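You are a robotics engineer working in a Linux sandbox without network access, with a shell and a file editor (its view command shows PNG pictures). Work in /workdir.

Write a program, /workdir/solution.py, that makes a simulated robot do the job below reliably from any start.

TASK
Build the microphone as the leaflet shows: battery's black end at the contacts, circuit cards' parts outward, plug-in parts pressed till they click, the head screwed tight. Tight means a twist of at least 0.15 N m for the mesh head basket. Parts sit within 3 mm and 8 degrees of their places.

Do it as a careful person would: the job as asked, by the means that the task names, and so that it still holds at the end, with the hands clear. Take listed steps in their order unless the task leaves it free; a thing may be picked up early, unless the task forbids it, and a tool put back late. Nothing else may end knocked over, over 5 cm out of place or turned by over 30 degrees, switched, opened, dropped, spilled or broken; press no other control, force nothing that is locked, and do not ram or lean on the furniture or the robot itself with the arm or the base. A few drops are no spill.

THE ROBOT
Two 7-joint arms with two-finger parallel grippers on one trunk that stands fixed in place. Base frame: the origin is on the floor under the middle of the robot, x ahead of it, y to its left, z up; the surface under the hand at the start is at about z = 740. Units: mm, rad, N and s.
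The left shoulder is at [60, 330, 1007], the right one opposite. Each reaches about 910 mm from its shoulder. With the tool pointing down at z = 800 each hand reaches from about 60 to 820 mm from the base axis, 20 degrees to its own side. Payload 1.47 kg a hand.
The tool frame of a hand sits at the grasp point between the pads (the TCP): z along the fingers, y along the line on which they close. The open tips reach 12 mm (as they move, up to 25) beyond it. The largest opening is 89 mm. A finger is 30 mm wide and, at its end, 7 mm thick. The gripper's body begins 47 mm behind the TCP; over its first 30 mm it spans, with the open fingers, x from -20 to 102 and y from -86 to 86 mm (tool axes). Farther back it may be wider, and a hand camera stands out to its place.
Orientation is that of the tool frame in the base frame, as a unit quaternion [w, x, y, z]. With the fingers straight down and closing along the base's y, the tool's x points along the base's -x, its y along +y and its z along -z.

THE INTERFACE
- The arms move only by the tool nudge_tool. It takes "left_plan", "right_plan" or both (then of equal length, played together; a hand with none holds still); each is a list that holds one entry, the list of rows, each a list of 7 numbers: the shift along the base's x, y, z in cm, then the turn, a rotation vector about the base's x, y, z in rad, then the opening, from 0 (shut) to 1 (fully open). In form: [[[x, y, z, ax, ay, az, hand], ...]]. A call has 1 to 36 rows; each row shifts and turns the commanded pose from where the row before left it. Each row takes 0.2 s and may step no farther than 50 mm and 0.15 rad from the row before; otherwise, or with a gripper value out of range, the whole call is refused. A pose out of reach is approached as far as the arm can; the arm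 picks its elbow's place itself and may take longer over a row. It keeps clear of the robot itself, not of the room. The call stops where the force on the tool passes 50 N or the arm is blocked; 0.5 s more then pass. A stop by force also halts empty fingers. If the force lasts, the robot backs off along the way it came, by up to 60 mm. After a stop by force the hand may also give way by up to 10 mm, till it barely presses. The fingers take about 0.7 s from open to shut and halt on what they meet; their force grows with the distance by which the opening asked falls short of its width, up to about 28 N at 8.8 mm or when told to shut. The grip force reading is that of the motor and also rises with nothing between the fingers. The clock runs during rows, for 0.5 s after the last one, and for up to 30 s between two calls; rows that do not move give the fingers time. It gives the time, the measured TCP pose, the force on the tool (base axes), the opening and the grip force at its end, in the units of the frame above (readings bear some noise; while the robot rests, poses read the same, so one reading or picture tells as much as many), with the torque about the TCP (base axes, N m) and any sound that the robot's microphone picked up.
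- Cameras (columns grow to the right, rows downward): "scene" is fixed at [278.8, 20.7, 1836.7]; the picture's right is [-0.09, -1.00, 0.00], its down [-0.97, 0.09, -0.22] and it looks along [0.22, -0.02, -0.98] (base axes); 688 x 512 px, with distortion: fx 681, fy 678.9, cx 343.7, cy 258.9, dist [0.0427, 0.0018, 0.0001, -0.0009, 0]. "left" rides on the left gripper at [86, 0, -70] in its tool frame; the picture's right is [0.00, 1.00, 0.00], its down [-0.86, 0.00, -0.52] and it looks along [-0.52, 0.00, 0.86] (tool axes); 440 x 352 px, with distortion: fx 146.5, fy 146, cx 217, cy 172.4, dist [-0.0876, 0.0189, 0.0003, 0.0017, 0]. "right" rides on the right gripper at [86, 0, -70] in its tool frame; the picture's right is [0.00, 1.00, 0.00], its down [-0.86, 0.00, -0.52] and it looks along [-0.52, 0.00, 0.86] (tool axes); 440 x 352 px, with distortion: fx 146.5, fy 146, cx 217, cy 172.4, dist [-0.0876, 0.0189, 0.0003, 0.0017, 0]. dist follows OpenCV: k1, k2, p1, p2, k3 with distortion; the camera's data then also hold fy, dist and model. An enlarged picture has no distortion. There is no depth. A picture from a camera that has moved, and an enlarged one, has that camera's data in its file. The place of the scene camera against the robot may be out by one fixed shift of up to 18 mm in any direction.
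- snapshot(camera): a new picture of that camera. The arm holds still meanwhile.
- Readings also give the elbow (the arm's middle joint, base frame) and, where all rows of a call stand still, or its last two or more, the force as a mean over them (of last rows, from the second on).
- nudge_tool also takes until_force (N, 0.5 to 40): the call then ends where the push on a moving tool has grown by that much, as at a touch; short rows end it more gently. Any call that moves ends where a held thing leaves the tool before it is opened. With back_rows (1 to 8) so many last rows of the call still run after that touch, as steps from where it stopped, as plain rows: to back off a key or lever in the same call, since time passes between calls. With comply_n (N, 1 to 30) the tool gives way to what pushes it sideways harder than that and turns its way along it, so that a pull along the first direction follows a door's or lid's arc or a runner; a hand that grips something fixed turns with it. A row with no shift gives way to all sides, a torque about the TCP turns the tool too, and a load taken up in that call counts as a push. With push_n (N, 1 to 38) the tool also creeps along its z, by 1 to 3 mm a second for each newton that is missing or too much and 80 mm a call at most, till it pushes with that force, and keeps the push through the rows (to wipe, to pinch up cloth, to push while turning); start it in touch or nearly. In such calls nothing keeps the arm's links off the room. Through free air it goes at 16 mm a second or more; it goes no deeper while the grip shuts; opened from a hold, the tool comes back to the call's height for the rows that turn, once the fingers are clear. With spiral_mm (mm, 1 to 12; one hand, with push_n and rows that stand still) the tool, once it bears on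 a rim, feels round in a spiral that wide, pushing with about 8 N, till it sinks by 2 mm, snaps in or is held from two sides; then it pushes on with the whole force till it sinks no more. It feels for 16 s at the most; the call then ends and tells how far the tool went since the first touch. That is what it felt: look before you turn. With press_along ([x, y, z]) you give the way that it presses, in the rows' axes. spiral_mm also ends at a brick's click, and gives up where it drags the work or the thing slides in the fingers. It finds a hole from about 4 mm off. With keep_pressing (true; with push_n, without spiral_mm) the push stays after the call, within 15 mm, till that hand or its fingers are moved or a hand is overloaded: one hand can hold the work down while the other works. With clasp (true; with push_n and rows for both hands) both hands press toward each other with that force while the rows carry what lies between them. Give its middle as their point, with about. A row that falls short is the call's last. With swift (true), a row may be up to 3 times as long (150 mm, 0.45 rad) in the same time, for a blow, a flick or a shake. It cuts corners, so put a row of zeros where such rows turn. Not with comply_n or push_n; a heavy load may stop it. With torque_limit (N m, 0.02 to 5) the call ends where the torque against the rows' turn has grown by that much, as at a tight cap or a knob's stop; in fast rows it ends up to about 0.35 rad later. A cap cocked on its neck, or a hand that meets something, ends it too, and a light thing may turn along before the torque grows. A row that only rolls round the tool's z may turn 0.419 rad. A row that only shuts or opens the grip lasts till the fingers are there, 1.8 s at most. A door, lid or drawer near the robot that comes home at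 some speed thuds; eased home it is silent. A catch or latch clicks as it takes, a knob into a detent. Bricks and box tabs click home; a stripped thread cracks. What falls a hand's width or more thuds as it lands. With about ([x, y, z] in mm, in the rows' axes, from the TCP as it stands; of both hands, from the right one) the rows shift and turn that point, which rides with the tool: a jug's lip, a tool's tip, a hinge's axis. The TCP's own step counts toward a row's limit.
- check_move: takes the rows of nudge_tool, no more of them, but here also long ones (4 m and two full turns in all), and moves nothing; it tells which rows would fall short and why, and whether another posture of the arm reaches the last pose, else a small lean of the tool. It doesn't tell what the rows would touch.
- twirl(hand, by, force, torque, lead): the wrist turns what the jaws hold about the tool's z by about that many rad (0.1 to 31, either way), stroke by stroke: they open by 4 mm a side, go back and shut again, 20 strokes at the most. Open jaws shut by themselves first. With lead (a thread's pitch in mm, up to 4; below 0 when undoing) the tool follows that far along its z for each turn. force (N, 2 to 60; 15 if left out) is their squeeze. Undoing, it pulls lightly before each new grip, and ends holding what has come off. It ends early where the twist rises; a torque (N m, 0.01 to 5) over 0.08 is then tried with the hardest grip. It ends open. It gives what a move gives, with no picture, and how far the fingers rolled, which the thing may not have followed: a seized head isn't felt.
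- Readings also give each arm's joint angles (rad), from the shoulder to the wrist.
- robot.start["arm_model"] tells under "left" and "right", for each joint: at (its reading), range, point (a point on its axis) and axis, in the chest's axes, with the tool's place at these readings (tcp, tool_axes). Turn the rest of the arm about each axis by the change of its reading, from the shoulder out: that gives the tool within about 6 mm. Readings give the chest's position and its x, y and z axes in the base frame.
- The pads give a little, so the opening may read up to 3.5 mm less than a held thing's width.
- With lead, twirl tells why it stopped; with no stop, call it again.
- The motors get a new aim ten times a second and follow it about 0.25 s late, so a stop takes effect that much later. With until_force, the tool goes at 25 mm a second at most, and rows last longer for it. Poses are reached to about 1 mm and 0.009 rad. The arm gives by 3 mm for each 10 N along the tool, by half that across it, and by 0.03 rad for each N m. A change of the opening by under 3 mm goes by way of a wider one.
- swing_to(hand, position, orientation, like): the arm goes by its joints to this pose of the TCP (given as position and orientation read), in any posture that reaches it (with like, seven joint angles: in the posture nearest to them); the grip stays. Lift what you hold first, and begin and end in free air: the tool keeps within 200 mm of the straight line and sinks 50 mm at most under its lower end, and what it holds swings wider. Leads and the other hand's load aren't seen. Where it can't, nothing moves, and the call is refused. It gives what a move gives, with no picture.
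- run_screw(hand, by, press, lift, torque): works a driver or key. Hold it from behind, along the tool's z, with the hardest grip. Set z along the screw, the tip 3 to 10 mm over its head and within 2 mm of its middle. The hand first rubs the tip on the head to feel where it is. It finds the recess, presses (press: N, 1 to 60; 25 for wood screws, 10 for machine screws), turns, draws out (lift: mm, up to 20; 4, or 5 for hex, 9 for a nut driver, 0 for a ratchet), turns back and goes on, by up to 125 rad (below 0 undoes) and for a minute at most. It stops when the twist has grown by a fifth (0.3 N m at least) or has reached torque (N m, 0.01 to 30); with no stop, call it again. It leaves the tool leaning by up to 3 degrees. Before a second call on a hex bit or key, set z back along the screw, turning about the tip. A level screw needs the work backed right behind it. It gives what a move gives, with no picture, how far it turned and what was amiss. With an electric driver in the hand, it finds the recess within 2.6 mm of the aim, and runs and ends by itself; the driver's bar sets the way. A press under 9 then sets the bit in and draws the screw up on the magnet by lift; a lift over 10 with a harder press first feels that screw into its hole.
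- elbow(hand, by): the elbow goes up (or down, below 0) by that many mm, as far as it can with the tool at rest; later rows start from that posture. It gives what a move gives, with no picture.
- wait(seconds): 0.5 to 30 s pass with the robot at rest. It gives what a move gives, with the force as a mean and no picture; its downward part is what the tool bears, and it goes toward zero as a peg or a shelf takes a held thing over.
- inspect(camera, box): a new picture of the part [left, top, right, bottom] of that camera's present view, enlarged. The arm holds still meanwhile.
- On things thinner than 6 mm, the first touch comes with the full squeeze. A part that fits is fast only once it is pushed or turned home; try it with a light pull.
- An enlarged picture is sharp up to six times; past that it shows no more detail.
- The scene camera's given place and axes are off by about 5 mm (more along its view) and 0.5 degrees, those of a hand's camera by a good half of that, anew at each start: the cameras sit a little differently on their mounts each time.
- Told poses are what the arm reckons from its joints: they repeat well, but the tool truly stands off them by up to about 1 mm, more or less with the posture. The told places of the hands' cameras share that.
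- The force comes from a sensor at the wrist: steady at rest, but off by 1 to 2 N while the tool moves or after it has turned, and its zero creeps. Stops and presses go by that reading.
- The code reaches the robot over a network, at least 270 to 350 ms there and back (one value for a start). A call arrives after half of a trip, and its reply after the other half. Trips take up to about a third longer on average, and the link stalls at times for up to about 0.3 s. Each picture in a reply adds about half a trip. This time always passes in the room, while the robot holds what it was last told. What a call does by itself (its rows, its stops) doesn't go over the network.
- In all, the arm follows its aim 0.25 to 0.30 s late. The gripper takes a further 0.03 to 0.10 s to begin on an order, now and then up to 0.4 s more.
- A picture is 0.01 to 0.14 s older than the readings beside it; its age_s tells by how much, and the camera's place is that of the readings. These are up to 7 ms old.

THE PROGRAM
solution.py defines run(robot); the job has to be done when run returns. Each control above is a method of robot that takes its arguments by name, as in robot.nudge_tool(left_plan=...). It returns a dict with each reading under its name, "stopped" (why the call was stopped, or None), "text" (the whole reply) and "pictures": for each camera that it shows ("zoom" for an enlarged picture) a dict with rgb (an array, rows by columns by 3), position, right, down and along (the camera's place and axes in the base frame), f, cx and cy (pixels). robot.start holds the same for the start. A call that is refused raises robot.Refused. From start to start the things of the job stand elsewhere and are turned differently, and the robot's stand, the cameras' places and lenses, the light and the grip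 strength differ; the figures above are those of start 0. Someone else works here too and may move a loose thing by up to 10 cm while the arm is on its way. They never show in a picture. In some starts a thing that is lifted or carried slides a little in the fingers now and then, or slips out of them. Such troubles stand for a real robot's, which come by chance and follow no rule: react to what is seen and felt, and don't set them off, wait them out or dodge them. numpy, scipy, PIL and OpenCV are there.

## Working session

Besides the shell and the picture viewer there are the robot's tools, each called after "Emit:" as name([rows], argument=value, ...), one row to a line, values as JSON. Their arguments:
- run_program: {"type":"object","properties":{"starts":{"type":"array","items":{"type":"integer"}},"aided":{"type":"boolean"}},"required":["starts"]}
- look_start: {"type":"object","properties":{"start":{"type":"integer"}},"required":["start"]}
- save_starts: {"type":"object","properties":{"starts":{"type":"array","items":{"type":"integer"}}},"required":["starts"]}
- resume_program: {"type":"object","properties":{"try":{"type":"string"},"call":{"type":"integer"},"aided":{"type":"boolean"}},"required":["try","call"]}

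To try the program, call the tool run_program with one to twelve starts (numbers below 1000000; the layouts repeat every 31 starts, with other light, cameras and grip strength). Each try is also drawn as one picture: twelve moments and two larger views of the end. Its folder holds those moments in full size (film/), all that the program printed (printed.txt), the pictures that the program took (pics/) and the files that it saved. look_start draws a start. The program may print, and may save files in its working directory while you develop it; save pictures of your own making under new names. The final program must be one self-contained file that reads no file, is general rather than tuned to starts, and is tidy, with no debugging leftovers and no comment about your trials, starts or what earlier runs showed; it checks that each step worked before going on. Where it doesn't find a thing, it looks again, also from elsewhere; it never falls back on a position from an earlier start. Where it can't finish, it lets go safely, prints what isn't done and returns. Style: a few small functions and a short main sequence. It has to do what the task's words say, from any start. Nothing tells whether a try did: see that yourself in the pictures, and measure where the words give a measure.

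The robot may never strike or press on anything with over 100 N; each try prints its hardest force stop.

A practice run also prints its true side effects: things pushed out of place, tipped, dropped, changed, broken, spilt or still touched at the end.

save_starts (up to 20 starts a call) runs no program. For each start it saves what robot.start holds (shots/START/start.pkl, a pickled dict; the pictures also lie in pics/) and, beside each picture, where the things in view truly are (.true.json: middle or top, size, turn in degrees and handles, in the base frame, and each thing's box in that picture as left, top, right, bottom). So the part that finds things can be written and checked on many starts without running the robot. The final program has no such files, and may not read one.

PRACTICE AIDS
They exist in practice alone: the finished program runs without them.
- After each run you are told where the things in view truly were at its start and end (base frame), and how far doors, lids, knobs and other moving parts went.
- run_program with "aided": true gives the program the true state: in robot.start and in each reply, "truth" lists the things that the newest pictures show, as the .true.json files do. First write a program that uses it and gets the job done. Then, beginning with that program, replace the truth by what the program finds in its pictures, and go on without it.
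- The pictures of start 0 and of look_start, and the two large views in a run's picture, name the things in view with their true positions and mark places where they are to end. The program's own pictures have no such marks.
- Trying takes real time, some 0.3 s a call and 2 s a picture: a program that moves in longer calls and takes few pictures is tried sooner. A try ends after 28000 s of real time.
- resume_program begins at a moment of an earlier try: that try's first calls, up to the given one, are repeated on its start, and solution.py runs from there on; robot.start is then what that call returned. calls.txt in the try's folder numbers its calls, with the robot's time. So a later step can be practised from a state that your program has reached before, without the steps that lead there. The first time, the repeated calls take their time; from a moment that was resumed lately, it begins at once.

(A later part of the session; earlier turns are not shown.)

```bash
cd /workdir && cat src/c_fit.py src/d_find.py
```

```text
# ---------------------------------------------------------------- fitting shapes to pictures

SIZE_WEIGHT = 1 / 0.2 ** 2  # rounded edges make a shape look smaller or larger by about 0.2 mm


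class View:
    """A picture without distortion, and the pose of the camera that took it."""

    def __init__(self, rgb, camera, f, centre, tool, opening):
        self.rgb, self.camera, self.f, self.centre = rgb, camera, f, np.asarray(centre, float)
        self.tool, self.opening = tool, opening
        self.blockers = [(hand_shape(round(opening)), tool)]
        smooth = cv2.GaussianBlur(rgb.astype(np.float32), (0, 0), 1.0)
        vivid = 2 * smooth - smooth.mean(axis=2, keepdims=True)
        self.slopes = [cv2.Sobel(vivid, cv2.CV_32F, *d, ksize=1) / 2 for d in ((1, 0), (0, 1))]
        grain = np.percentile(norm(self.slopes[0][::3, ::3]), 30)
        self.faint = 0.5 + 1.5 * float(grain) + 0.012 * norm(cv2.blur(smooth, (7, 7)))

    @property
    def eye(self):
        return self.camera[:3, 3]

    def unblocked(self, count):
        """The same view with only so many of its blockers: the hand is the first, its load the second."""
        view = copy.copy(self)
        view.blockers = self.blockers[:count]
        return view

    def project(self, points):
        local = place(inverse(self.camera), points)
        return self.centre + self.f * local[..., :2] / np.maximum(local[..., 2:], 1.0)

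    def scale(self, point):
        """Pixels per mm at this point."""
        return self.f / max((point - self.eye) @ self.camera[:3, 2], 1.0)

    def on_level(self, pixels, z):
        """The points at height z that show at these pixels."""
        flat = (np.asarray(pixels, float) - self.centre) / self.f
        ways = np.concatenate([flat, np.ones_like(flat[..., :1])], axis=-1) @ self.camera[:3, :3].T
        return self.eye + ways * ((z - self.eye[2]) / ways[..., 2])[..., None]

    def mask(self, corners, margin=0.0):
        """The pixels that a convex body with these corners covers, widened by margin mm."""
        canvas = np.zeros(self.rgb.shape[:2], np.uint8)
        corners = corners[(corners - self.eye) @ self.camera[:3, 2] > 5]
        if len(corners):
            outline = cv2.convexHull(self.project(corners).round().astype(np.int32))
            cv2.fillConvexPoly(canvas, outline, 1)
            cv2.polylines(canvas, [outline], True, 1, int(2 * margin * min(self.scale(corners.mean(axis=0)), 10)) + 1)
        return canvas > 0

    def shows(self, points, others=()):
        """Which points lie in the picture, hidden neither by the hand nor by the others (shape, pose)."""
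        uv = self.project(points)
        seen = np.all((uv > 2) & (uv < np.array(self.rgb.shape[1::-1]) - 3), axis=1)
        for shape, T in [*self.blockers, *others]:
            centre = place(T, shape.centre)
            near = seen & (norm(np.cross(centre - points, unit(self.eye - points))) < shape.radius)
            if near.any():
                seen[near] = ~shape.hides(place(inverse(T), points[near]), place(inverse(T), self.eye))
        return seen

    def outline(self, shape, T, others=()):
        """The edge points of a shape that show: places, pixels, normals in the picture and lengths in mm."""
        rows = shape.outline(place(inverse(T), self.eye))
        rows = rows[self.shows(place(T, rows[:, :3]), others)]
        points = place(T, rows[:, :3])
        uv = self.project(points)
        along = (self.project(place(T, rows[:, :3] + 0.1 * rows[:, 3:6])) - uv) / 0.1
        lengths = rows[:, 12] * norm(along) / self.scale(place(T, shape.centre))
        return points, uv, unit(along)[:, ::-1] * [1, -1], lengths

    def edges_near(self, uv, normals, reach):
        """For each pixel the offsets of the four clearest edges along its normal, and their clarity (0 to 1)."""
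        steps = np.arange(-reach - 1, reach + 2)
        along = normals[:, ::-1] * [-1, 1]
        slope_x = slope_y = 0
        for aside in (-1.5, 0, 1.5):
            grid = ((uv + aside * along)[:, None] + steps[:, None] * normals[:, None]).astype(np.float32)
            slope_x = slope_x + cv2.remap(self.slopes[0], grid, None, cv2.INTER_LINEAR) / 3
            slope_y = slope_y + cv2.remap(self.slopes[1], grid, None, cv2.INTER_LINEAR) / 3
        across = norm(slope_x * normals[:, :1, None] + slope_y * normals[:, 1:, None])
        askew = norm(slope_x * along[:, :1, None] + slope_y * along[:, 1:, None])
        before, here, after = across[:, :-2], across[:, 1:-1], across[:, 2:]
        strength = np.maximum(here - askew[:, 1:-1], 0) * ((here >= before) & (here > after))
        strength /= cv2.remap(self.faint, grid, None, cv2.INTER_NEAREST, borderMode=cv2.BORDER_REPLICATE)[:, 1:-1]
        offsets = steps[1:-1] + np.clip((before - after) / np.minimum(2 * (before + after - 2 * here), -1e-6), -1, 1)
        best = np.argsort(-strength, axis=1)[:, :4]
        strength = np.take_along_axis(strength, best, 1)
        return np.take_along_axis(offsets, best, 1), strength ** 2 / (strength ** 2 + 1)


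def trust(shift, tilt, axes=np.eye(3), pivot=(0, 0, 0)):
    """Weights for a pose known to so many mm along, and degrees about, axes through pivot (from the centre)."""
    weights, lever = np.zeros((6, 6)), np.eye(6)
    lever[:3, 3:] = np.cross(np.eye(3), pivot).T
    weights[:3, :3] = axes @ np.diag(np.ones(3) / np.square(shift)) @ axes.T
    weights[3:, 3:] = axes @ np.diag(np.ones(3) / np.square(np.radians(tilt))) @ axes.T
    return lever.T @ weights @ lever


def match_edges(view, shape, T, others, reach):
    """Edges within reach (mm) of a shape's outline: offsets in mm, clarities, lengths, and how the
    outline shifts with a step of the shape, with its size and with a step of the camera in the tool's axes."""
    points, uv, normals, lengths = view.outline(shape, T, others)
    if not len(points):
        return np.zeros((0, 4)), np.zeros((0, 4)), lengths, np.zeros((0, 13))
    centre, R, tool_axes = place(T, shape.centre), view.camera[:3, :3], view.tool[:3, :3]
    scale = view.scale(centre)
    offsets, clarity = view.edges_near(uv, normals, int(max(3, reach * scale)))
    flat = (uv - view.centre) / view.f
    way = np.c_[normals, -np.sum(normals * flat, axis=1)] @ R.T
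    way *= (view.f / scale / ((points - view.eye) @ R[:, 2]))[:, None]
    slopes = np.c_[way, np.cross(points - centre, way), np.sum((points - centre) * way, axis=1) / shape.radius,
                   -way @ tool_axes, -np.cross(points - view.eye, way) @ tool_axes]
    return offsets / scale, clarity, lengths, slopes


def solve_step(matches, spreads, weights, pull):
    """The step that brings the outlines onto their edges, against a prior that pulls toward a step."""
    offsets, clarity, lengths, slopes = (np.concatenate(part) for part in zip(*matches))
    slopes, step = slopes[:, :len(pull)], np.zeros(len(pull))
    for spread in spreads:
        belief = clarity * np.exp(-0.5 * ((offsets - (slopes @ step)[:, None]) / spread) ** 2)
        belief *= (0.1 * lengths / (belief.sum(axis=1) + 0.15))[:, None] / max(spread, 0.3) ** 2
        step = np.linalg.solve(slopes.T @ (belief.sum(axis=1)[:, None] * slopes) + weights,
                               slopes.T @ (belief * offsets).sum(axis=1) + weights @ pull)
    return step


def edge_stages(views, point, reach):
    """Pairs of search reach and spreads, from coarse to as fine as the pictures allow."""
    finest = max(0.22, 0.7 / max(view.scale(point) for view in views))
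    widths = [w for w in (8.0, 4.0, 2.0, 1.0) if 2.5 * finest < w <= max(reach, 1.0)]
    return [(w * 1.5, np.geomspace(w / 2, w / 4, 6)) for w in widths] + [(4 * finest, [finest] * 6)]


def fit(shape, T, views, weights, others=(), reach=4.0, anchor=None):
    """The pose near T in which the shape's outline lies on the edges of the views."""
    anchor = T if anchor is None else anchor
    for width, spreads in edge_stages(views, place(T, shape.centre), reach):
        matches = [match_edges(view, shape, T, others, width) for view in views]
        pull = np.r_[difference(T, anchor, shape.centre), 0]
        T = nudged(T, solve_step(matches, spreads, block_diag(weights, SIZE_WEIGHT), pull)[:6], shape.centre)
    return T


def support(shape, T, views, others=()):
    """The share of the outline that lies on edges, and the length of the outline that shows."""
    found = total = 0.0
    for view in views:
        spread = max(0.35, 0.8 / view.scale(place(T, shape.centre)))
        offsets, clarity, lengths, _ = match_edges(view, shape, T, others, 2.5 * spread)
        found += lengths @ (clarity * np.exp(-0.5 * (offsets / spread) ** 2)).max(axis=1, initial=0)
        total += lengths.sum()
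    return found / max(total, 1.0), total


def fit_mount(shape, T, views, fingers):
    """The shape's pose, and the step (in the tool's axes) that corrects the camera that took all these views.

    The fingers are seen too, and the arm's told pose may be off a little in each view.
    """
    anchor, given, count = T, [view.camera for view in views], len(views)
    steps = np.zeros((count + 1, 6))
    weights = block_diag(trust(20, (0.4, 0.4, 5)), SIZE_WEIGHT, trust(3, 0.35), *[trust(0.5, 0.05)] * count)
    coarse, fine = edge_stages(views, T[:3, 3], 8.0), edge_stages(views, T[:3, 3], 2.0)
    for stage, (width, spreads) in enumerate(coarse + fine):
        matches = []
        for k, view in enumerate(views):
            *found, slopes = match_edges(view, shape, T, (), width)
            matches.append((*found, np.c_[slopes, np.kron(np.eye(count)[k], slopes[:, 7:])]))
            if stage >= len(coarse):
                bare = view.unblocked(0)
                bare.camera = remounted(given[k], view.tool, steps[0])
                *found, slopes = match_edges(bare, fingers, view.tool, (), width)
                matches.append((*found, np.c_[slopes * (np.arange(13) > 6), np.zeros((len(slopes), 6 * count))]))
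        step = solve_step(matches, spreads, weights, np.r_[difference(T, anchor, shape.centre), 0, -steps.ravel()])
        T, steps = nudged(T, step[:6], shape.centre), steps + step[7:].reshape(-1, 6)
        for view, camera, own in zip(views, given, steps[1:]):
            view.camera = remounted(camera, view.tool, steps[0] + own)
    return T, steps[0]


def remounted(camera, tool, step):
    return tool @ nudged(inverse(tool) @ camera, step)


# ---------------------------------------------------------------- finding things

# Brightness, redness and blueness of each paint against the mat's, and how widely they vary.
PAINTS = {
    "mat": ((-0.1, 0, 0), (0.35, 0.025, 0.03)),
    "table": ((0.1, 0.24, -0.15), (0.35, 0.035, 0.045)),
    "wood": ((-0.2, 0.33, -0.26), (0.4, 0.05, 0.07)),
    "paper": ((0.3, 0.16, 0.03), (0.3, 0.035, 0.045)),
    "slate": ((-0.5, 0.11, 0.1), (0.25, 0.035, 0.045)),
    "grey": ((0.1, 0.11, 0.1), (0.3, 0.035, 0.045)),
    "black": ((-0.95, 0.11, 0.06), (0.45, 0.055, 0.06)),
    "steel": ((0.2, 0.13, 0.05), (0.5, 0.04, 0.07)),
    "mesh": ((-0.5, 0.1, 0.01), (0.45, 0.08, 0.07)),
    "red": ((-0.6, 0.92, 0.02), (0.45, 0.25, 0.08)),
    "yellow": ((0.1, 0.31, -0.75), (0.35, 0.08, 0.35)),
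    "gold": ((0, 0.27, -0.55), (0.55, 0.12, 0.35)),
    "teal": ((-0.55, -0.4, 0.05), (0.45, 0.22, 0.08)),
    "green": ((-0.4, -0.2, -0.27), (0.35, 0.2, 0.1)),
    "blue": ((-0.5, -0.06, 0.44), (0.4, 0.1, 0.15)),
}
GLARE = np.array([(0.65, 0.13, 0.03), (0.2, 0.04, 0.06)])
GLARES = {"yellow": {0: 1, 0.5: 0.5}, "gold": {0: 1, 0.5: 0.3, 1: 0.2}, "steel": {0: 1, 1: 0.3}, "black": {0: 1, 0.3: 0.3},
          "red": {0: 1, 0.4: 0.3}, "teal": {0: 1, 0.4: 0.3}}
MIRRORS = ("steel", "gold")
LAYER = {paint: k for k, paint in enumerate(PAINTS)}
EDGE_WORTH = 5.0  # a millimetre of edge counts as much as so many square millimetres of paint
BENCH = np.array([[-600, -270], [460, 340]])  # where parts are sought, in the mat's frame

Guess = namedtuple("Guess", "score pose quality")


def tints(rgb):
    """Brightness, redness and blueness."""
    light = np.log(rgb.astype(np.float32) + 10)
    return np.stack([light[..., 1], light[..., 0] - light[..., 1], light[..., 2] - light[..., 1]], axis=-1)


def mat_tint(view):
    """The mat's tint in an overview: it is the greenest of the large, light surfaces."""
    tint = tints(cv2.blur(view.rgb, (5, 5))[::4, ::4]).reshape(-1, 3)
    tint = tint[tint[:, 0] > np.percentile(tint[:, 0], 75) - 0.8]
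    return np.median(tint[np.abs(tint[:, 1] - np.percentile(tint[:, 1], 15)) < 0.04], axis=0)


def paint_odds(tint, paint):
    """How likely a paint is to look like this, in plain light or with some glare on it."""
    odds, plain = 0, np.array(PAINTS[paint])
    for glare, chance in GLARES.get(paint, {0: 1}).items():
        mean, spread = np.float32(plain + glare * (GLARE - plain))
        odds += np.float32(chance / spread.prod()) * np.exp(-0.5 * np.sum(((tint - mean) / spread) ** 2, axis=-1))
    return odds


def weave(view, scale):
    """How much each pixel looks like fine mesh, from 0 to 1."""
    light = np.log(view.rgb.mean(axis=2, dtype=np.float32) + 10)
    ripple = np.abs(light - cv2.GaussianBlur(light, (0, 0), 1.2 * scale))
    ripple = cv2.medianBlur(np.uint8(np.minimum(ripple * 1000, 255)), int(5 * scale) | 1).astype(np.float32)
    return np.clip(ripple / (np.median(ripple) + 3) / 2 - 1, 0, 1)


def edge_map(view, radians, scale):
    """How clear an edge with this normal lies near each pixel, from 0 to 1."""
    (x, y), c, s = view.slopes, np.float32(np.cos(radians)), np.float32(np.sin(radians))
    strength = np.maximum(norm(c * x + s * y) - norm(c * y - s * x), 0) / view.faint
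    clarity = cv2.blur(strength ** 2 / (strength ** 2 + 2), (3, 3))
    return cv2.GaussianBlur(cv2.dilate(clarity, np.ones((int(scale) | 1,) * 2)), (0, 0), 0.6 * scale)


def large_patches(mask):
    """The pixels (column, row) of a mask's large patches."""
    mask = cv2.morphologyEx(mask.astype(np.uint8), cv2.MORPH_OPEN, np.ones((15, 15)))
    _, labels, stats, _ = cv2.connectedComponentsWithStats(mask)
    return np.argwhere((mask > 0) & (stats[labels, cv2.CC_STAT_AREA] > 20000))[:, ::-1]


class Sight:
    """What each pixel of a view tells, in per cent, for each paint and for edges of eight directions."""

    def __init__(self, view, white, point, base=None):
        self.view, scale = view, view.scale(point)
        tint = tints(cv2.GaussianBlur(view.rgb, (0, 0), 1.2)) - white
        for paint in ("mat", "table", "slate"):
            mean = np.array(PAINTS[paint][0])
            alike = norm(tint[..., 1:] - mean[1:]) < 0.04
            if alike.mean() > 0.08:
                tint[..., 0] -= np.median(tint[alike, 0]) - mean[0] - 0.1
                break
        woven = weave(view, scale)
        odds = [paint_odds(tint, paint) * (0.05 + 6 * woven if paint == "mesh" else 1) + 5 for paint in PAINTS]
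        ground, top = (odds[0] + odds[1] - 10) * (1 - 0.98 * woven) + 5, functools.reduce(np.maximum, odds)
        if base is not None:
            ground = np.where(view.mask(place(base, SHAPES["base"].pieces[0].corners)), odds[LAYER["slate"]], ground)
        self.bare = [(odds[k] == top) & (top > 100) for k in (0, 1)]
        self.maps = np.zeros((len(PAINTS) + 8, *top.shape), np.int8)
        for k, paint in enumerate(PAINTS):
            evidence = np.tanh(np.log(odds[k] / ground) / 3) - 0.7 * np.tanh(np.log(top / odds[k]) / 6)
            self.maps[k] = 100 * np.maximum(evidence, -0.2 if paint == "mesh" else -1)
        for k in range(8):
            self.maps[len(PAINTS) + k] = 100 * edge_map(view, k * np.pi / 8, scale) - 35
        self.free = np.ones(top.shape, bool)
        self.free[[0, -1]] = self.free[:, [0, -1]] = False
        for shape, T in view.blockers:
            self.cover(shape.pieces, T)

    def cover(self, pieces, T):
        """Strikes out the pixels that these pieces account for."""
        for piece in pieces:
            self.free &= ~self.view.mask(place(T, piece.corners), 1.0)

    def keep_to_table(self):
        pixels = large_patches(self.bare[0] | self.bare[1])
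        if len(pixels):
            self.free &= self.view.mask(self.view.on_level(cv2.convexHull(pixels.astype(np.int32))[:, 0], TABLE))

    def rate(self, shape, T, shifts=np.zeros((1, 2))):
        """How well the picture bears out a shape at T, shifted by each of these (x, y); and the best it could do."""
        view = self.view
        rows, paints, areas = shape.face(place(inverse(T), view.eye))
        areas *= np.where(np.isin(paints, MIRRORS) & (rows[:, 3:] @ T[2, :3] < 0.4), 0.3, 1)
        every = len(rows) // 400 + 1
        edge_points, _, normals, lengths = view.outline(shape, T)
        ways = np.round(np.arctan2(normals[:, 1], normals[:, 0]) * 8 / np.pi).astype(int) % 8
        points = np.vstack([place(T, rows[::every, :3]), edge_points])
        layers = np.r_[[LAYER[paint] for paint in paints[::every]], len(PAINTS) + ways].astype(int)
        weights = np.r_[areas[::every] * every, EDGE_WORTH * lengths]
        uv = view.project(points)
        uv = uv + np.einsum("sk,knc->snc", shifts, [view.project(points + way) - uv for way in (X, Y)])
        u, v = np.clip(uv.round(), 0, np.array(self.free.shape[::-1]) - 1).astype(int).transpose(2, 0, 1)
        return (self.maps[layers, v, u] * self.free[v, u]) @ weights / 100, weights.sum()

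    def seeds(self, shape, mat, count):
        """The places on the bench where this shape's paints gather."""
        view, paints = self.view, np.unique(shape.paints)
        evidence = np.maximum(self.maps[[LAYER[paint] for paint in paints]].max(axis=0), 0) * self.free / np.float32(100)
        pixels = np.stack(np.meshgrid(*[np.arange(0, size, 4) for size in self.free.shape[::-1]]), axis=-1)
        points = view.on_level(pixels, TABLE + 5 + np.median(shape.size) / 2)
        local = place(inverse(mat), points)[..., :2]
        evidence = cv2.blur(evidence, (4, 4))[::4, ::4] * np.all((local > BENCH[0]) & (local < BENCH[1]), axis=-1)
        spread = shape.radius * view.scale(points.mean(axis=(0, 1))) / 4
        heat = cv2.GaussianBlur(evidence, (0, 0), 0.45 * spread) - 0.6 * cv2.GaussianBlur(evidence, (0, 0), 1.3 * spread)
        peaks = (heat >= cv2.dilate(heat, np.ones((int(spread) | 1,) * 2))) & (heat > 0.25 * heat.max()) & (heat > 0.02)
        return points[peaks][np.argsort(-heat[peaks])[:count]]


def settle(kind, T, floor, margin=0.0):
    """The pose in which a part at T comes to rest."""
    middle = PARTS[kind].middle * Z
    for _ in range(5):
        points = place(T, np.vstack([SHAPES[kind].points, SHAPES[kind].corners]))
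        arms, heights = points - place(T, middle), points[:, 2] - floor.height(points, margin)
        low = heights < heights.min() + 0.2 * SHAPES[kind].radius
        rise, *tilt = linprog([1, 0, 0], -np.c_[np.ones(len(arms)), arms[:, 1], -arms[:, 0]][low], heights[low],
                              bounds=[(None, None), (-0.1, 0.1), (-0.1, 0.1)]).x
        T = nudged(T, np.r_[0, 0, rise, tilt, 0], middle)
    return T


@functools.cache
def rests(kind):
    """The ways in which a part can lie on a level floor, with its centre over the origin."""
    shape, turns = SHAPES[kind], PARTS[kind].turns
    rolls = range(0, 360 // turns if turns else 1, 30 if kind == "frame" else 90)
    sides = [turn(X, 90) @ turn(Z, roll) for roll in rolls] + [turn(X, 180)] * (kind not in (*REVERSIBLE, "battery"))
    found = []
    for side in [np.eye(4)] + sides * (kind != "base"):
        T = settle(kind, side, Floor(np.eye(4)))
        if angle(T[2, :3], side[2, :3]) < 20:
            repeats = turns if side[2, 2] ** 2 > 0.5 else 1 + (kind in REVERSIBLE)
            T = shifted(T, -place(T, shape.centre) * [1, 1, 0])
            found += [turn(Z, yaw) @ T for yaw in range(0, 360 // repeats if repeats else 1, 10)]
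    return found


def grid(reach, step):
    steps = np.arange(-(reach // step), reach // step + 1) * step
    return np.array(list(itertools.product(steps, steps)))


def best_shift(shape, T, sights, shifts):
    scores = sum(sight.rate(shape, T, shifts)[0] for sight in sights)
    return Guess(scores.max(), shifted(T, [*shifts[scores.argmax()], 0]), 0)


def judge(shape, T, sights, others=()):
    """A guess with its score, and that as a share of what a perfect picture would give."""
    share, length = support(shape, T, [sight.view for sight in sights], others)
    ratings = [sight.rate(shape, T) for sight in sights]
    score = max(0, sum(scores[0] for scores, _ in ratings) + EDGE_WORTH * (share - 0.4) * length)
    return Guess(score * (0.8 if T[2, 2] < -0.5 else 1), T, score / (sum(most for _, most in ratings) + 1))


def distinct(shape, poses, shift, radians, count):
    """The first of these poses that differ from one another."""
    chosen = []
    for T in poses:
        steps = [difference(T, other, shape.centre) for other in chosen]
        if len(chosen) < count and all(norm(step[:3]) > shift or norm(step[3:]) > radians for step in steps):
            chosen.append(T)
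    return chosen


def rest_fit(kind, T, views, floor, others=(), reach=4.0):
    """Fits a part that rests somewhere near T."""
    shape = SHAPES[kind]
    T = fit(shape, T, views, trust((9, 9, 3), (5, 5, 9)), others, reach)
    resting = settle(kind, T, floor, -1.0)
    step = difference(T, resting, shape.centre)
    resting = fit(shape, T, views, trust((5, 5, 0.5), (1, 1, 5)), others, 2.0, resting)
    if abs(step[2]) < 2.5 and norm(step[3:]) < 0.08:
        return resting
    propped = fit(shape, T, views, trust(3, 5), others, 2.0)
    return propped if support(shape, propped, views, others)[0] > support(shape, resting, views, others)[0] + 0.08 else resting


def search(kind, seed, sights, floor, others=(), tries=3):
    """Poses in which a part may lie near the point seed."""
    shape, views = SHAPES[kind], [sight.view for sight in sights]
    shifts = grid(0.35 * shape.radius + 5, 1.2 * shape.step)
    rough = [best_shift(shape, shifted(T, [*seed[:2], floor.height(seed)]), sights, shifts) for T in rests(kind)]
    rough = [guess.pose for guess in sorted(rough, key=lambda guess: -guess.score) if guess.score > 0]
    return [rest_fit(kind, resting, views, floor, others, 8.0 if kind == "base" else 4.0)
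            for T in distinct(shape, rough, shape.radius / 2, 0.45, tries)
            for resting in distinct(shape, [settle(kind, T, floor, margin) for margin in (-4, 4)], 2, 0.05, 2)]


def find_mat(sights):
    """The mat's pose, from overviews."""
    points = [sight.view.on_level(large_patches(sight.bare[0])[::5], TABLE + MAT[2]) for sight in sights]
    middle, size, degrees = cv2.minAreaRect(np.vstack(points)[:, :2].astype(np.float32))
    if np.abs(np.sort(size)[::-1] - MAT[:2]).max() > 60:
        raise Setback("the mat is not to be seen")
    ways = [pose((*middle, TABLE + MAT[2])) @ turn(Z, degrees + 90 * (size[0] < size[1]) + flip) for flip in (0, 180)]
    rough = max((best_shift(SHAPES["holders"], T, sights, grid(24, 3)) for T in ways), key=lambda guess: guess.score)
    return fit(MAT_WITH_HOLDERS, rough.pose, [sight.view for sight in sights], trust((9, 9, 0.1), (0.02, 0.02, 2)), reach=8.0)


def find_leaflet(sights, mat):
    guesses = [best_shift(SHAPES["leaflet"], mat @ pose((0, 260, -MAT[2])) @ turn(Z, yaw), sights, grid(170, 7))
               for yaw in range(-24, 25, 3)]
    return fit_leaflet(max(guesses, key=lambda guess: guess.score).pose, [sight.view for sight in sights])


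def fit_leaflet(T, views):
    shape, weights = SHAPES["leaflet"], trust((9, 9, 0.1), (0.5, 0.5, 3))
    fits = [fit(shape, T @ pose(aside * X), views, weights, reach=8.0) for aside in range(-30, 31, 10)]
    return max(fits, key=lambda T: support(shape, T, views)[0])


def weighed(part, guess):
    """A guess that counts for more where the part was last seen, and for less where it was sought in vain."""
    centre, odds = place(guess.pose, part.shape.centre), 0.7 if guess.pose[2, 2] < -0.5 else 1.0
    odds *= 0.3 ** sum(norm(centre - old) < 15 for old in part.not_at)
    odds *= 1.4 if part.pose is not None and norm(centre - part.centre) < 8 else 1.0
    return guess._replace(score=odds * guess.score)


def find_parts(parts, sights, floor):
    """Gives each part the pose in which it shows in the overviews, or none; the clearest goes first."""
    tried = {(part, sight): ([], []) for part in parts for sight in sights}
    for (part, sight), (_, poses) in tried.items():
        if part.pose is not None:
            poses.append(fit(part.shape, part.pose, [sight.view], trust((2, 2, 0.5), 1), reach=2.0))

    def best_guess(part, anew):
        guesses = [Guess(0, None, 0)]
        for sight in sights:
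            seeds, poses = tried[part, sight]
            for seed in sight.seeds(part.shape, floor.mat, 3) if anew else ():
                if all(norm(seed - old) > 8 for old in seeds):
                    seeds.append(seed)
                    poses += search(part.kind, seed, [sight], floor)
            guesses += [weighed(part, judge(part.shape, T, [sight])) for T in poses]
        best = max(guesses, key=lambda guess: guess.score * guess.quality)
        return best if anew or best.quality > 0.45 else best_guess(part, True)

    hopes = {part: best_guess(part, False) for part in parts}
    while hopes:
        part = max(hopes, key=lambda part: hopes[part].score * hopes[part].quality)
        hope, guess = hopes.pop(part), best_guess(part, False)
        if guess.score < 0.8 * hope.score:
            hopes[part] = guess
            continue
        part.pose, part.quality, part.examined = guess.pose if guess.quality > 0.08 else None, guess.quality, False
        for sight in sights if part.pose is not None else ():
            sight.cover(part.shape.pieces, part.pose)
```

```bash
cd /workdir && cat src/e_arm.py src/f_hand.py
```

```text
# ---------------------------------------------------------------- the arms

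DOWN = pose(rotation=np.diag([-1.0, 1.0, -1.0]))
CAMERA = pose((86.2, 0, -70), np.array([[0, 1, 0], [-0.856, 0, -0.517], [-0.517, 0, 0.856]]).T)
WIDE = 88.8


def tip(opening):
    """How far the finger tips reach beyond the grasp point."""
    return np.sqrt(55 ** 2 - (opening / 2 - 8.5) ** 2) - 30


def balls(xs, ys, zs, radius):
    return [(*centre, radius) for centre in itertools.product(xs, ys, zs)]


def finger_balls(opening):
    """The fingers and their links as rows of centre and radius, in the tool's frame."""
    half, end = opening / 2, tip(opening)
    knuckle = np.array([np.interp(opening, (0, 53, WIDE), v) for v in ((52, 70, 81), (-45, -52, -67))])
    rows = balls(np.linspace(-13, 13, 7), [half + 3.2], end - np.array([3.2, 9]), 3.2)
    rows += balls((-13, 13), [half + 3.2], end - np.linspace(14, 37, 6), 3.2)
    rows += balls([0], [half + 6.5], end - np.linspace(15, 35, 4), 6.5)
    rows += balls((-7, 7), [half + 12], [end - 46], 8)
    for share in (0.33, 0.66, 1):
        y, z = (1 - share) * np.array([half + 12, end - 46]) + share * knuckle
        rows.append((0, y, z, 9))
    return np.vstack([rows, np.array(rows) * [1, -1, 1, 1]])


BODY_BALLS = np.array(balls((-12, 3, 19), np.linspace(-41, 41, 6), [-59], 13) + balls([3], (-26, 0, 26), (-80, -105), 31)
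                      + balls([0], (-15, 15), [-135], 39) + balls([0], [0], (-170, -200, -230), 40)
                      + balls([-44], [0], (-92, -110), 22) + [(91, 0, -82, 26), (65, 0, -106, 14)])


def hand_balls(opening):
    return np.vstack([finger_balls(opening), BODY_BALLS])


@functools.cache
def hand_shape(opening):
    """What of a hand shows in its own camera."""
    half, end = opening / 2, tip(opening)
    pads = [box(34, 8.5, end - 42, end + 1, y=side * (half + 3.4)) for side in (-1, 1)]
    ribs = [box(30, 30, -50, end - 35, y=side * (half + 16)) for side in (-1, 1)]
    ribs += [box(18, 9, end - 42, end - 7, y=side * (half + 10)) for side in (-1, 1)]
    return Shape(*[Piece("black", corners) for corners in pads + ribs + [box(56, 108, -70, -46, x=4)]])


def finger_shape(opening):
    """The pads and their plates, true to size."""
    def plate(width, radius, y0, y1, z0, z1):
        ends = [wheel(2 * radius, y0, y1, z1 - radius, side * (width / 2 - radius)) for side in (-1, 1)]
        return np.vstack([*ends, box(width, abs(y1 - y0), z0, z0 + 1, y=(y0 + y1) / 2)])

    half, end = opening / 2, tip(opening)
    return Shape(*[Piece("black", corners) for side in (-1, 1) for corners in (
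        plate(29, 1.2, side * half, side * (half + 2), end - 37.9, end - 0.75),
        plate(31.8, 3, side * (half + 2), side * (half + 6.9), end - 39, end))])


class Linkage:
    """An arm's joints."""
    EASY = np.array([0, 0.2, 0, 1.7, 0, 1.1, 0])

    def __init__(self, model, chest):
        self.at, self.axes = np.array(model["at"]), unit(np.array(model["axis"]))
        self.points = np.array(model["point"]) + chest
        self.tool = pose(np.array(model["tcp"]) + chest, Rotation.from_matrix(np.array(model["tool_axes"]).T).as_matrix())
        self.low, self.high = np.array(model["range"]).T + [[0.14], [-0.14]]
        self.low[3], self.low[6], self.high[6] = 0.68, self.low[6] + 0.22, self.high[6] - 0.22
        self.shoulder = self.points[0]

    def forward(self, q):
        """For rows of joint angles: the tool's poses, and the joints' points and axes."""
        T, points, axes = np.tile(np.eye(4), (len(q), 1, 1)), [], []
        for point, axis, change in zip(self.points, self.axes, (q - self.at).T):
            points.append(T[:, :3, :3] @ point + T[:, :3, 3])
            axes.append(T[:, :3, :3] @ axis)
            step = np.tile(np.eye(4), (len(q), 1, 1))
            step[:, :3, :3] = Rotation.from_rotvec(change[:, None] * axis).as_matrix()
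            step[:, :3, 3] = point - step[:, :3, :3] @ point
            T = T @ step
        return T @ self.tool, np.stack(points, axis=1), np.stack(axes, axis=1)

    def solve(self, goals, near=None):
        """Easy joint angles for these poses, sought from the given ones if any, and which of them get there."""
        goals = np.asarray(goals)
        if near is None:
            out = goals[:, :3, 3] - 200 * goals[:, :3, 2] - self.shoulder
            q = np.tile(self.EASY, (len(goals), 1))
            q[:, 0] = np.arctan2(out[:, 1], out[:, 0]) * self.axes[0, 2]
        else:
            q = np.broadcast_to(near, (len(goals), 7)).copy()
        for count in range(45):
            T, points, axes = self.forward(q)
            twist = Rotation.from_matrix(goals[:, :3, :3] @ T[:, :3, :3].transpose(0, 2, 1)).as_rotvec()
            error = np.c_[(goals[:, :3, 3] - T[:, :3, 3]) / 300, twist]
            J = np.concatenate([np.cross(axes, T[:, None, :3, 3] - points) / 300, axes], axis=2).transpose(0, 2, 1)
            if near is None and count == 0:
                q[:, 6] += np.sum(twist * axes[:, 6], axis=1)
                continue
            ease = -0.3 * q * [0, 0, 1, 0, 0.3, 0, 0] * (count <= 25)
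            J = J * np.where(((q <= self.low) | (q >= self.high)) & (count % 3 > 0), 0.05, 1)[:, None]
            rest = (error - (J @ ease[..., None])[..., 0])[..., None]
            step = ease + (J.transpose(0, 2, 1) @ np.linalg.solve(J @ J.transpose(0, 2, 1) + 0.002 * np.eye(6), rest))[..., 0]
            q += step * np.minimum(1, 0.5 / np.abs(step).max(axis=1, initial=1e-9))[:, None]
            if near is None and count < 25:
                q[:, 6] = (q[:, 6] + np.pi) % (2 * np.pi) - np.pi
            q = np.clip(q, self.low, self.high)
            if norm(error).max() < 1e-3 and np.abs(step).max() < 0.01:
                break
        return q, norm(error) < 0.004

    def strain(self, q):
        """How near to their limits these postures are: 0 when easy, about 1 at a limit."""
        gap = np.minimum(q - self.low, self.high - q)
        return (np.clip(1 - gap / 0.45, 0, 1) ** 2).sum(axis=-1)

    def link_balls(self, points):
        """Balls along the forearm and wrist, for rows of joint points."""
        elbow, wrist = points[:, 3], points[:, 5]
        centres = np.stack([wrist + share * (elbow - wrist) for share in (0, 0.15, 0.3, 0.5, 0.7, 1)], axis=1)
        return np.concatenate([centres, np.full((*centres.shape[:2], 1), 66.0)], axis=2)


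# Shifts in the tool's frame for a second look, the best first.
ASIDE = [(-80, 0, -10), (-75, 0, -45), (-40, 55, -20), (-40, -55, -20), (-60, 0, -80), (0, 60, -30), (0, -60, -30),
         (50, 0, -30), (0, 0, -60)]


class Space:
    """The room that the things leave free."""

    def __init__(self, things, mat):
        self.floor = Floor(mat)
        self.tree = cKDTree(np.vstack([place(thing.pose, thing.shape.points) for thing in things]))

    def above(self, spheres):
        """The least gap between each set of balls and the mat or table."""
        centres, radii = spheres[..., :3], spheres[..., 3]
        return (centres[..., 2] - radii - self.floor.height(centres, radii + 1)).min(axis=-1)

    def beside(self, spheres, enough=25.0):
        """The least gap between each set of balls and the things, up to enough."""
        centres, radii = spheres[..., :3], spheres[..., 3]
        gaps = np.empty(radii.shape)
        for group in (radii < 10, radii >= 10):
            if group.any():
                reach = radii[group].max() + enough
                gaps[group] = self.tree.query(centres[group], distance_upper_bound=reach)[0] - radii[group]
        return np.minimum(gaps.min(axis=-1), enough)

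    def gap(self, spheres, enough=25.0):
        return np.minimum(self.above(spheres), self.beside(spheres, enough))


def carried(poses, spheres):
    """The balls, given in the tool's frame, at each of the tool's poses."""
    poses = np.asarray(poses)
    centres = np.einsum("nij,kj->nki", poses[:, :3, :3], spheres[:, :3]) + poses[:, None, :3, 3]
    return np.concatenate([centres, np.broadcast_to(spheres[:, 3:], (*centres.shape[:2], 1))], axis=2)


def between(A, B, step):
    """Poses on the straight way from A to B, at most step mm and 0.1 rad apart."""
    change = difference(A, B)
    count = int(np.ceil(max(norm(change[:3]) / step, norm(change[3:]) / 0.1, 1e-6)))
    return [nudged(A, change * k / count) for k in range(1, count + 1)]


def lens_matrix(f, centre):
    return np.array([[f, 0, centre[0]], [0, f, centre[1]], [0, 0, 1]])


def camera_pose(picture):
    axes = np.c_[picture["right"], picture["down"], picture["along"]]
    return pose(picture["position"], Rotation.from_matrix(axes).as_matrix())


class Hand:
    """One arm with its gripper and camera."""

    def __init__(self, robot, name):
        self.robot, self.name = robot, name
        self.side = 1 if name == "left" else -1
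        self.arm = Linkage(robot.start["arm_model"][name], np.array(robot.start["chest position"]))
        self.lens = robot.start["pictures"][name]
        self.mount = CAMERA
        self.load = self.grasp = self.width = self.white = None
        self.asked, self.heard, self.failed_at, self.misses = WIDE, "", [], 0
        self.note(robot.start)
        self.aim = self.pose

    def note(self, reply):
        w, *xyz = reply[self.name + "_orientation"]
        self.pose = pose(reply[self.name + "_position"], Rotation.from_quat([*xyz, w]).as_matrix())
        self.joints = np.array(reply[self.name + "_joint angles"])
        self.opening = reply[self.name + "_opening"]
        self.force = np.array(reply[self.name + "_wrist_force"])
        self.torque = np.array(reply[self.name + "_wrist_torque"])
        self.stopped = reply.get("stopped") or ""
        self.heard += str(reply.get("heard") or "")
        if self.load:
            self.load.pose = self.pose @ self.grasp
        self.reply = reply #DEV

    def glide(self, poses, **options):
        """Moves through these poses; tells whether the last one was reached without a stop."""
        for first in range(0, len(poses), 36):
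            chunk, rows = poses[first:first + 36], []
            for A, B in zip([self.aim, *chunk], chunk):
                change = difference(A, B)
                rows.append([*map(float, change[:3] / 10), *map(float, change[3:]), float(self.asked / WIDE)])
            self.note(self.robot.nudge_tool(**{self.name + "_plan": [rows]}, **options))
            miss = difference(self.pose, chunk[-1])
            self.aim = self.pose if self.stopped or norm(miss[:3]) > 2 or norm(miss[3:]) > 0.02 else chunk[-1]
            if self.load and ("left the tool" in self.stopped or self.opening < self.width - 6):
                part, self.load = self.load, None
                part.pose = None
                raise Setback("the %s slipped out of the fingers" % part.kind)
            if self.stopped or norm(miss[:3]) > 8 or norm(miss[3:]) > 0.06:
                log('   short', miss, self.joints) if not self.stopped else 0 #DEV
                return False
        return True

    def line(self, goal, step=25.0, **options):
        return self.glide(between(self.aim, goal, step), **options)

    def arrive(self, goal, point, way):
        """Comes to goal from 8 mm back along way, so that this point of the tool is off by little across it."""
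        offset = np.zeros(3)
        for _ in range(4):
            if not self.glide(between(self.aim, shifted(goal, offset - 8 * way), 12) + [shifted(goal, offset)]):
                raise Setback("the %s hand did not get to its place: %s" % (self.name, self.stopped))
            miss = place(goal, point) - place(self.pose, point)
            miss -= way * (miss @ way)
            log('   arrive miss', miss) #DEV
            if norm(miss) < 0.35:
                break
            offset += miss

    def push(self, force, **options):
        """Presses straight down."""
        self.glide([self.aim] * 8, push_n=float(force), press_along=[0, 0, -1], **options)
        log('   push', force, options, self.force) #DEV
        self.aim = self.pose

    def grip(self, opening):
        self.asked = float(np.clip(opening, 0, WIDE))
        self.glide([self.aim])

    def balls(self):
        """The hand with what it holds."""
        points = place(self.grasp, self.load.shape.skin[::5, :3]) if self.load else np.zeros((0, 3))
        return np.vstack([hand_balls(self.opening), np.c_[points, np.zeros(len(points))]])

    def route(self, space, goal):
        """A free way in joint space to the posture goal, as rows of joint angles; None if there is none."""
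        spheres, arm = self.balls(), self.arm

        def gaps(q):
            poses, points, _ = arm.forward(q)
            near_self = norm(poses[:, :2, 3] - arm.shoulder[:2]) - 150
            return np.minimum(near_self, space.gap(np.concatenate([carried(poses, spheres), arm.link_balls(points)], axis=1)))

        def raised(q, lift):
            T = arm.forward(q[None])[0][0]
            inward = unit((arm.shoulder - T[:3, 3]) * [1, 1, 0])
            options, ok = arm.solve([shifted(T, lift * (Z + share * inward)) for share in (0, 0.3, 0.6, 1)], q)
            return options[ok.argmax()]

        ends = np.array([arm.solve([self.pose], self.joints)[0][0], goal])
        end_gaps, end_places = gaps(ends), arm.forward(ends)[0][:, :3, 3]
        low = space.above(carried(arm.forward(ends)[0], spheres))
        wanted = np.maximum(min(0.6 * norm(end_places[0] - end_places[1]) - 40, 70 if self.load else 110) - low, 0)
        lifts = sorted(itertools.product((0, 50, 110, 180, 260), repeat=2), key=lambda pair: np.abs(pair - wanted).sum())
        for detour, (first, last) in itertools.product((False, True), lifts):
            stops = [ends[0], raised(ends[0], first), raised(ends[1], last), ends[1]]
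            if detour:
                stops.insert(2, np.r_[(stops[1][0] + stops[2][0]) / 2, -0.4, 0, 2.0, 0, 1.5, (stops[1][6] + stops[2][6]) / 2])
            way = np.vstack([np.linspace(a, b, int(np.abs((b - a) / [1, 1, 1, 1, 2, 2, 3]).max() / 0.02) + 2)
                             for a, b in zip(stops, stops[1:])])
            from_ends = norm(arm.forward(way)[0][:, None, :3, 3] - end_places)
            needed = np.minimum(18, (np.minimum(end_gaps, 18) - 3 + 0.15 * from_ends).min(axis=1))
            if np.all(gaps(way[::4]) >= needed[::4]) and np.all(gaps(way) >= needed):
                log('   route', detour, first, last, ends[0], ends[1]) #DEV
                return way
        return None

    def rows_along(self, way, goal):
        """Poses at an even pace along a way in joint space, from the present aim to goal."""
        poses = self.arm.forward(way)[0]
        start, end = difference(poses[0], self.aim), difference(poses[-1], goal)
        poses = [nudged(T, start + share * (end - start)) for T, share in zip(poses, np.linspace(0, 1, len(way)))]
        speed = 0.75 if self.load else 1.0
        cost = [max(norm(change[:3]) / 42, norm(change[3:]) / 0.13, np.abs(b - a).max() / 0.16) / speed
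                for change, a, b in zip(map(difference, poses, poses[1:]), way, way[1:])]
        spent = np.r_[0, np.cumsum(cost)]
        marks = np.interp(np.linspace(0, spent[-1], int(spent[-1]) + 2)[1:], spent, np.arange(len(way)))
        return [nudged(poses[k], (mark - k) * difference(poses[k], poses[k + 1]))
                for mark, k in zip(marks, np.minimum(marks.astype(int), len(way) - 2))]

    def travel(self, space, goal, like=None):
        """Goes round the things to the pose goal, in an easy posture or in one like this."""
        (joints,), (reached,) = self.arm.solve([goal], like)
        for _ in range(3):
            way = self.route(space, joints) if reached else None
            if way is None:
                raise Setback("no free way for the %s hand" % self.name)
            done = self.glide(self.rows_along(way, goal))
            log('   went', done, self.joints, 'wrist off' if np.abs(self.joints - joints)[4:].max() > 0.8 else '') #DEV
            if done:
                return
            if self.stopped:
                break
        raise Setback("the %s hand did not get through: %s" % (self.name, self.stopped or "out of reach"))

    def swing(self, goal):
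        """Goes by the joints to the pose goal, through free air."""
        x, y, z, w = Rotation.from_matrix(goal[:3, :3]).as_quat()
        self.note(self.robot.swing_to(hand=self.name, position=goal[:3, 3].tolist(), orientation=[w, x, y, z],
                                      like=self.arm.solve([goal])[0][0].tolist()))
        self.aim = self.pose

    def pixels(self, points):
        """Where points show in the camera's plain picture."""
        local, (k1, k2, *_) = place(inverse(self.pose @ self.mount), points), self.lens["dist"]
        flat = local[..., :2] / np.maximum(local[..., 2:], 1.0)
        off = np.minimum(np.sum(flat ** 2, axis=-1, keepdims=True), 3)
        return np.array([self.lens["cx"], self.lens["cy"]]) + self.lens["f"] * flat * (1 + k1 * off + k2 * off ** 2)

    def zoom(self, middle, half):
        """The enlarged view of a box of the plain picture."""
        size = np.array(self.lens["rgb"].shape[1::-1])
        half = np.minimum(half * size / size[1], size / 2)
        middle = np.clip(middle, half, size - half)
        corners = [int(round(v)) for v in (*(middle - half), *(middle + half))]
        picture = self.robot.inspect(camera=self.name, box=corners)["pictures"]["zoom"]
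        self.pose = pose(self.pose[:3, 3], camera_pose(picture)[:3, :3] @ CAMERA[:3, :3].T)
        view = View(picture["rgb"], self.pose @ self.mount, picture["f"], (picture["cx"], picture["cy"]), self.pose,
                    self.opening)
        if self.load:
            view.blockers.append((self.load.shape, self.pose @ self.grasp))
        return view

    def view(self, points, margin=10.0):
        """An enlarged view that shows these points."""
        uv = self.pixels(np.vstack([points + margin * way for way in (X, -X, Y, -Y)]))
        low, high = uv.min(axis=0), uv.max(axis=0)
        return self.zoom((low + high) / 2, max(29.0, *((high - low) / [2.5, 2])))

    def two_views(self, space, stand, *point_sets):
        """Views of each set of points, first from beside a stand and then from the stand itself."""
        options = np.array([stand.pose @ pose(shift) for shift in ASIDE] + [stand.pose])
        postures, ok = self.arm.solve(options, stand.joints)
        spheres = np.vstack([self.balls(), finger_balls(stand.opening)])
        free = np.flatnonzero(ok[:-1] & (space.gap(carried(options[:-1], spheres)) > 14))
        views = []
        for k in (*free[:1], -1):
            self.travel(space, options[k], postures[k])
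            if not self.load and self.asked != stand.opening:
                self.grip(stand.opening)
            views.append([self.view(points) for points in point_sets])
        return list(zip(*views))

    def overview(self, low, high):
        """The table between two corners (x, y) as seen from here, pieced together from enlarged views."""
        eye, scale = (self.pose @ self.mount)[:3, 3], 1.6
        camera, f = pose(eye, -np.array([Y, X, Z])), scale * (eye[2] - TABLE)
        centre, size = scale * (high - eye[:2])[::-1], (scale * (high - low)).astype(int)[::-1]

        def laid(view):
            warp = lens_matrix(f, centre) @ camera[:3, :3].T @ view.camera[:3, :3]
            warp = warp @ np.linalg.inv(lens_matrix(view.f, view.centre))
            whole = cv2.warpPerspective(np.ones(view.rgb.shape[:2], np.float32), warp, size) > 0.999
            return cv2.warpPerspective(view.rgb, warp, size).astype(np.float32), whole

        uv = self.pixels(np.array([(x, y, TABLE) for x, y in itertools.product(*np.linspace(low, high, 30).T)]))
        uv = np.clip(uv, 0, self.lens["rgb"].shape[1::-1])
        span = np.ptp(uv, axis=0)
        counts = np.ceil(span / [80, 63]).astype(int)
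        plain = self.zoom(np.zeros(2), np.inf)
        wide, _ = laid(plain)
        canvas = wide.copy()
        for cell in itertools.product(*map(range, counts)):
            middle = uv.min(axis=0) + (np.array(cell) + 0.5) * span / counts
            if np.any(np.all(np.abs(uv - middle) < span / counts / 2, axis=1)):
                tile, whole = laid(self.zoom(middle, 35.0))
                lit = whole & (wide[..., 1] > 0.8 * np.median(wide[whole, 1]))
                canvas[whole] = tile[whole] * np.median((wide[lit] + 1) / (tile[lit] + 1))
        view = View(np.minimum(canvas, 255).astype(np.uint8), camera, f, centre, self.pose, self.opening)
        view.blockers = plain.blockers
        return view
```

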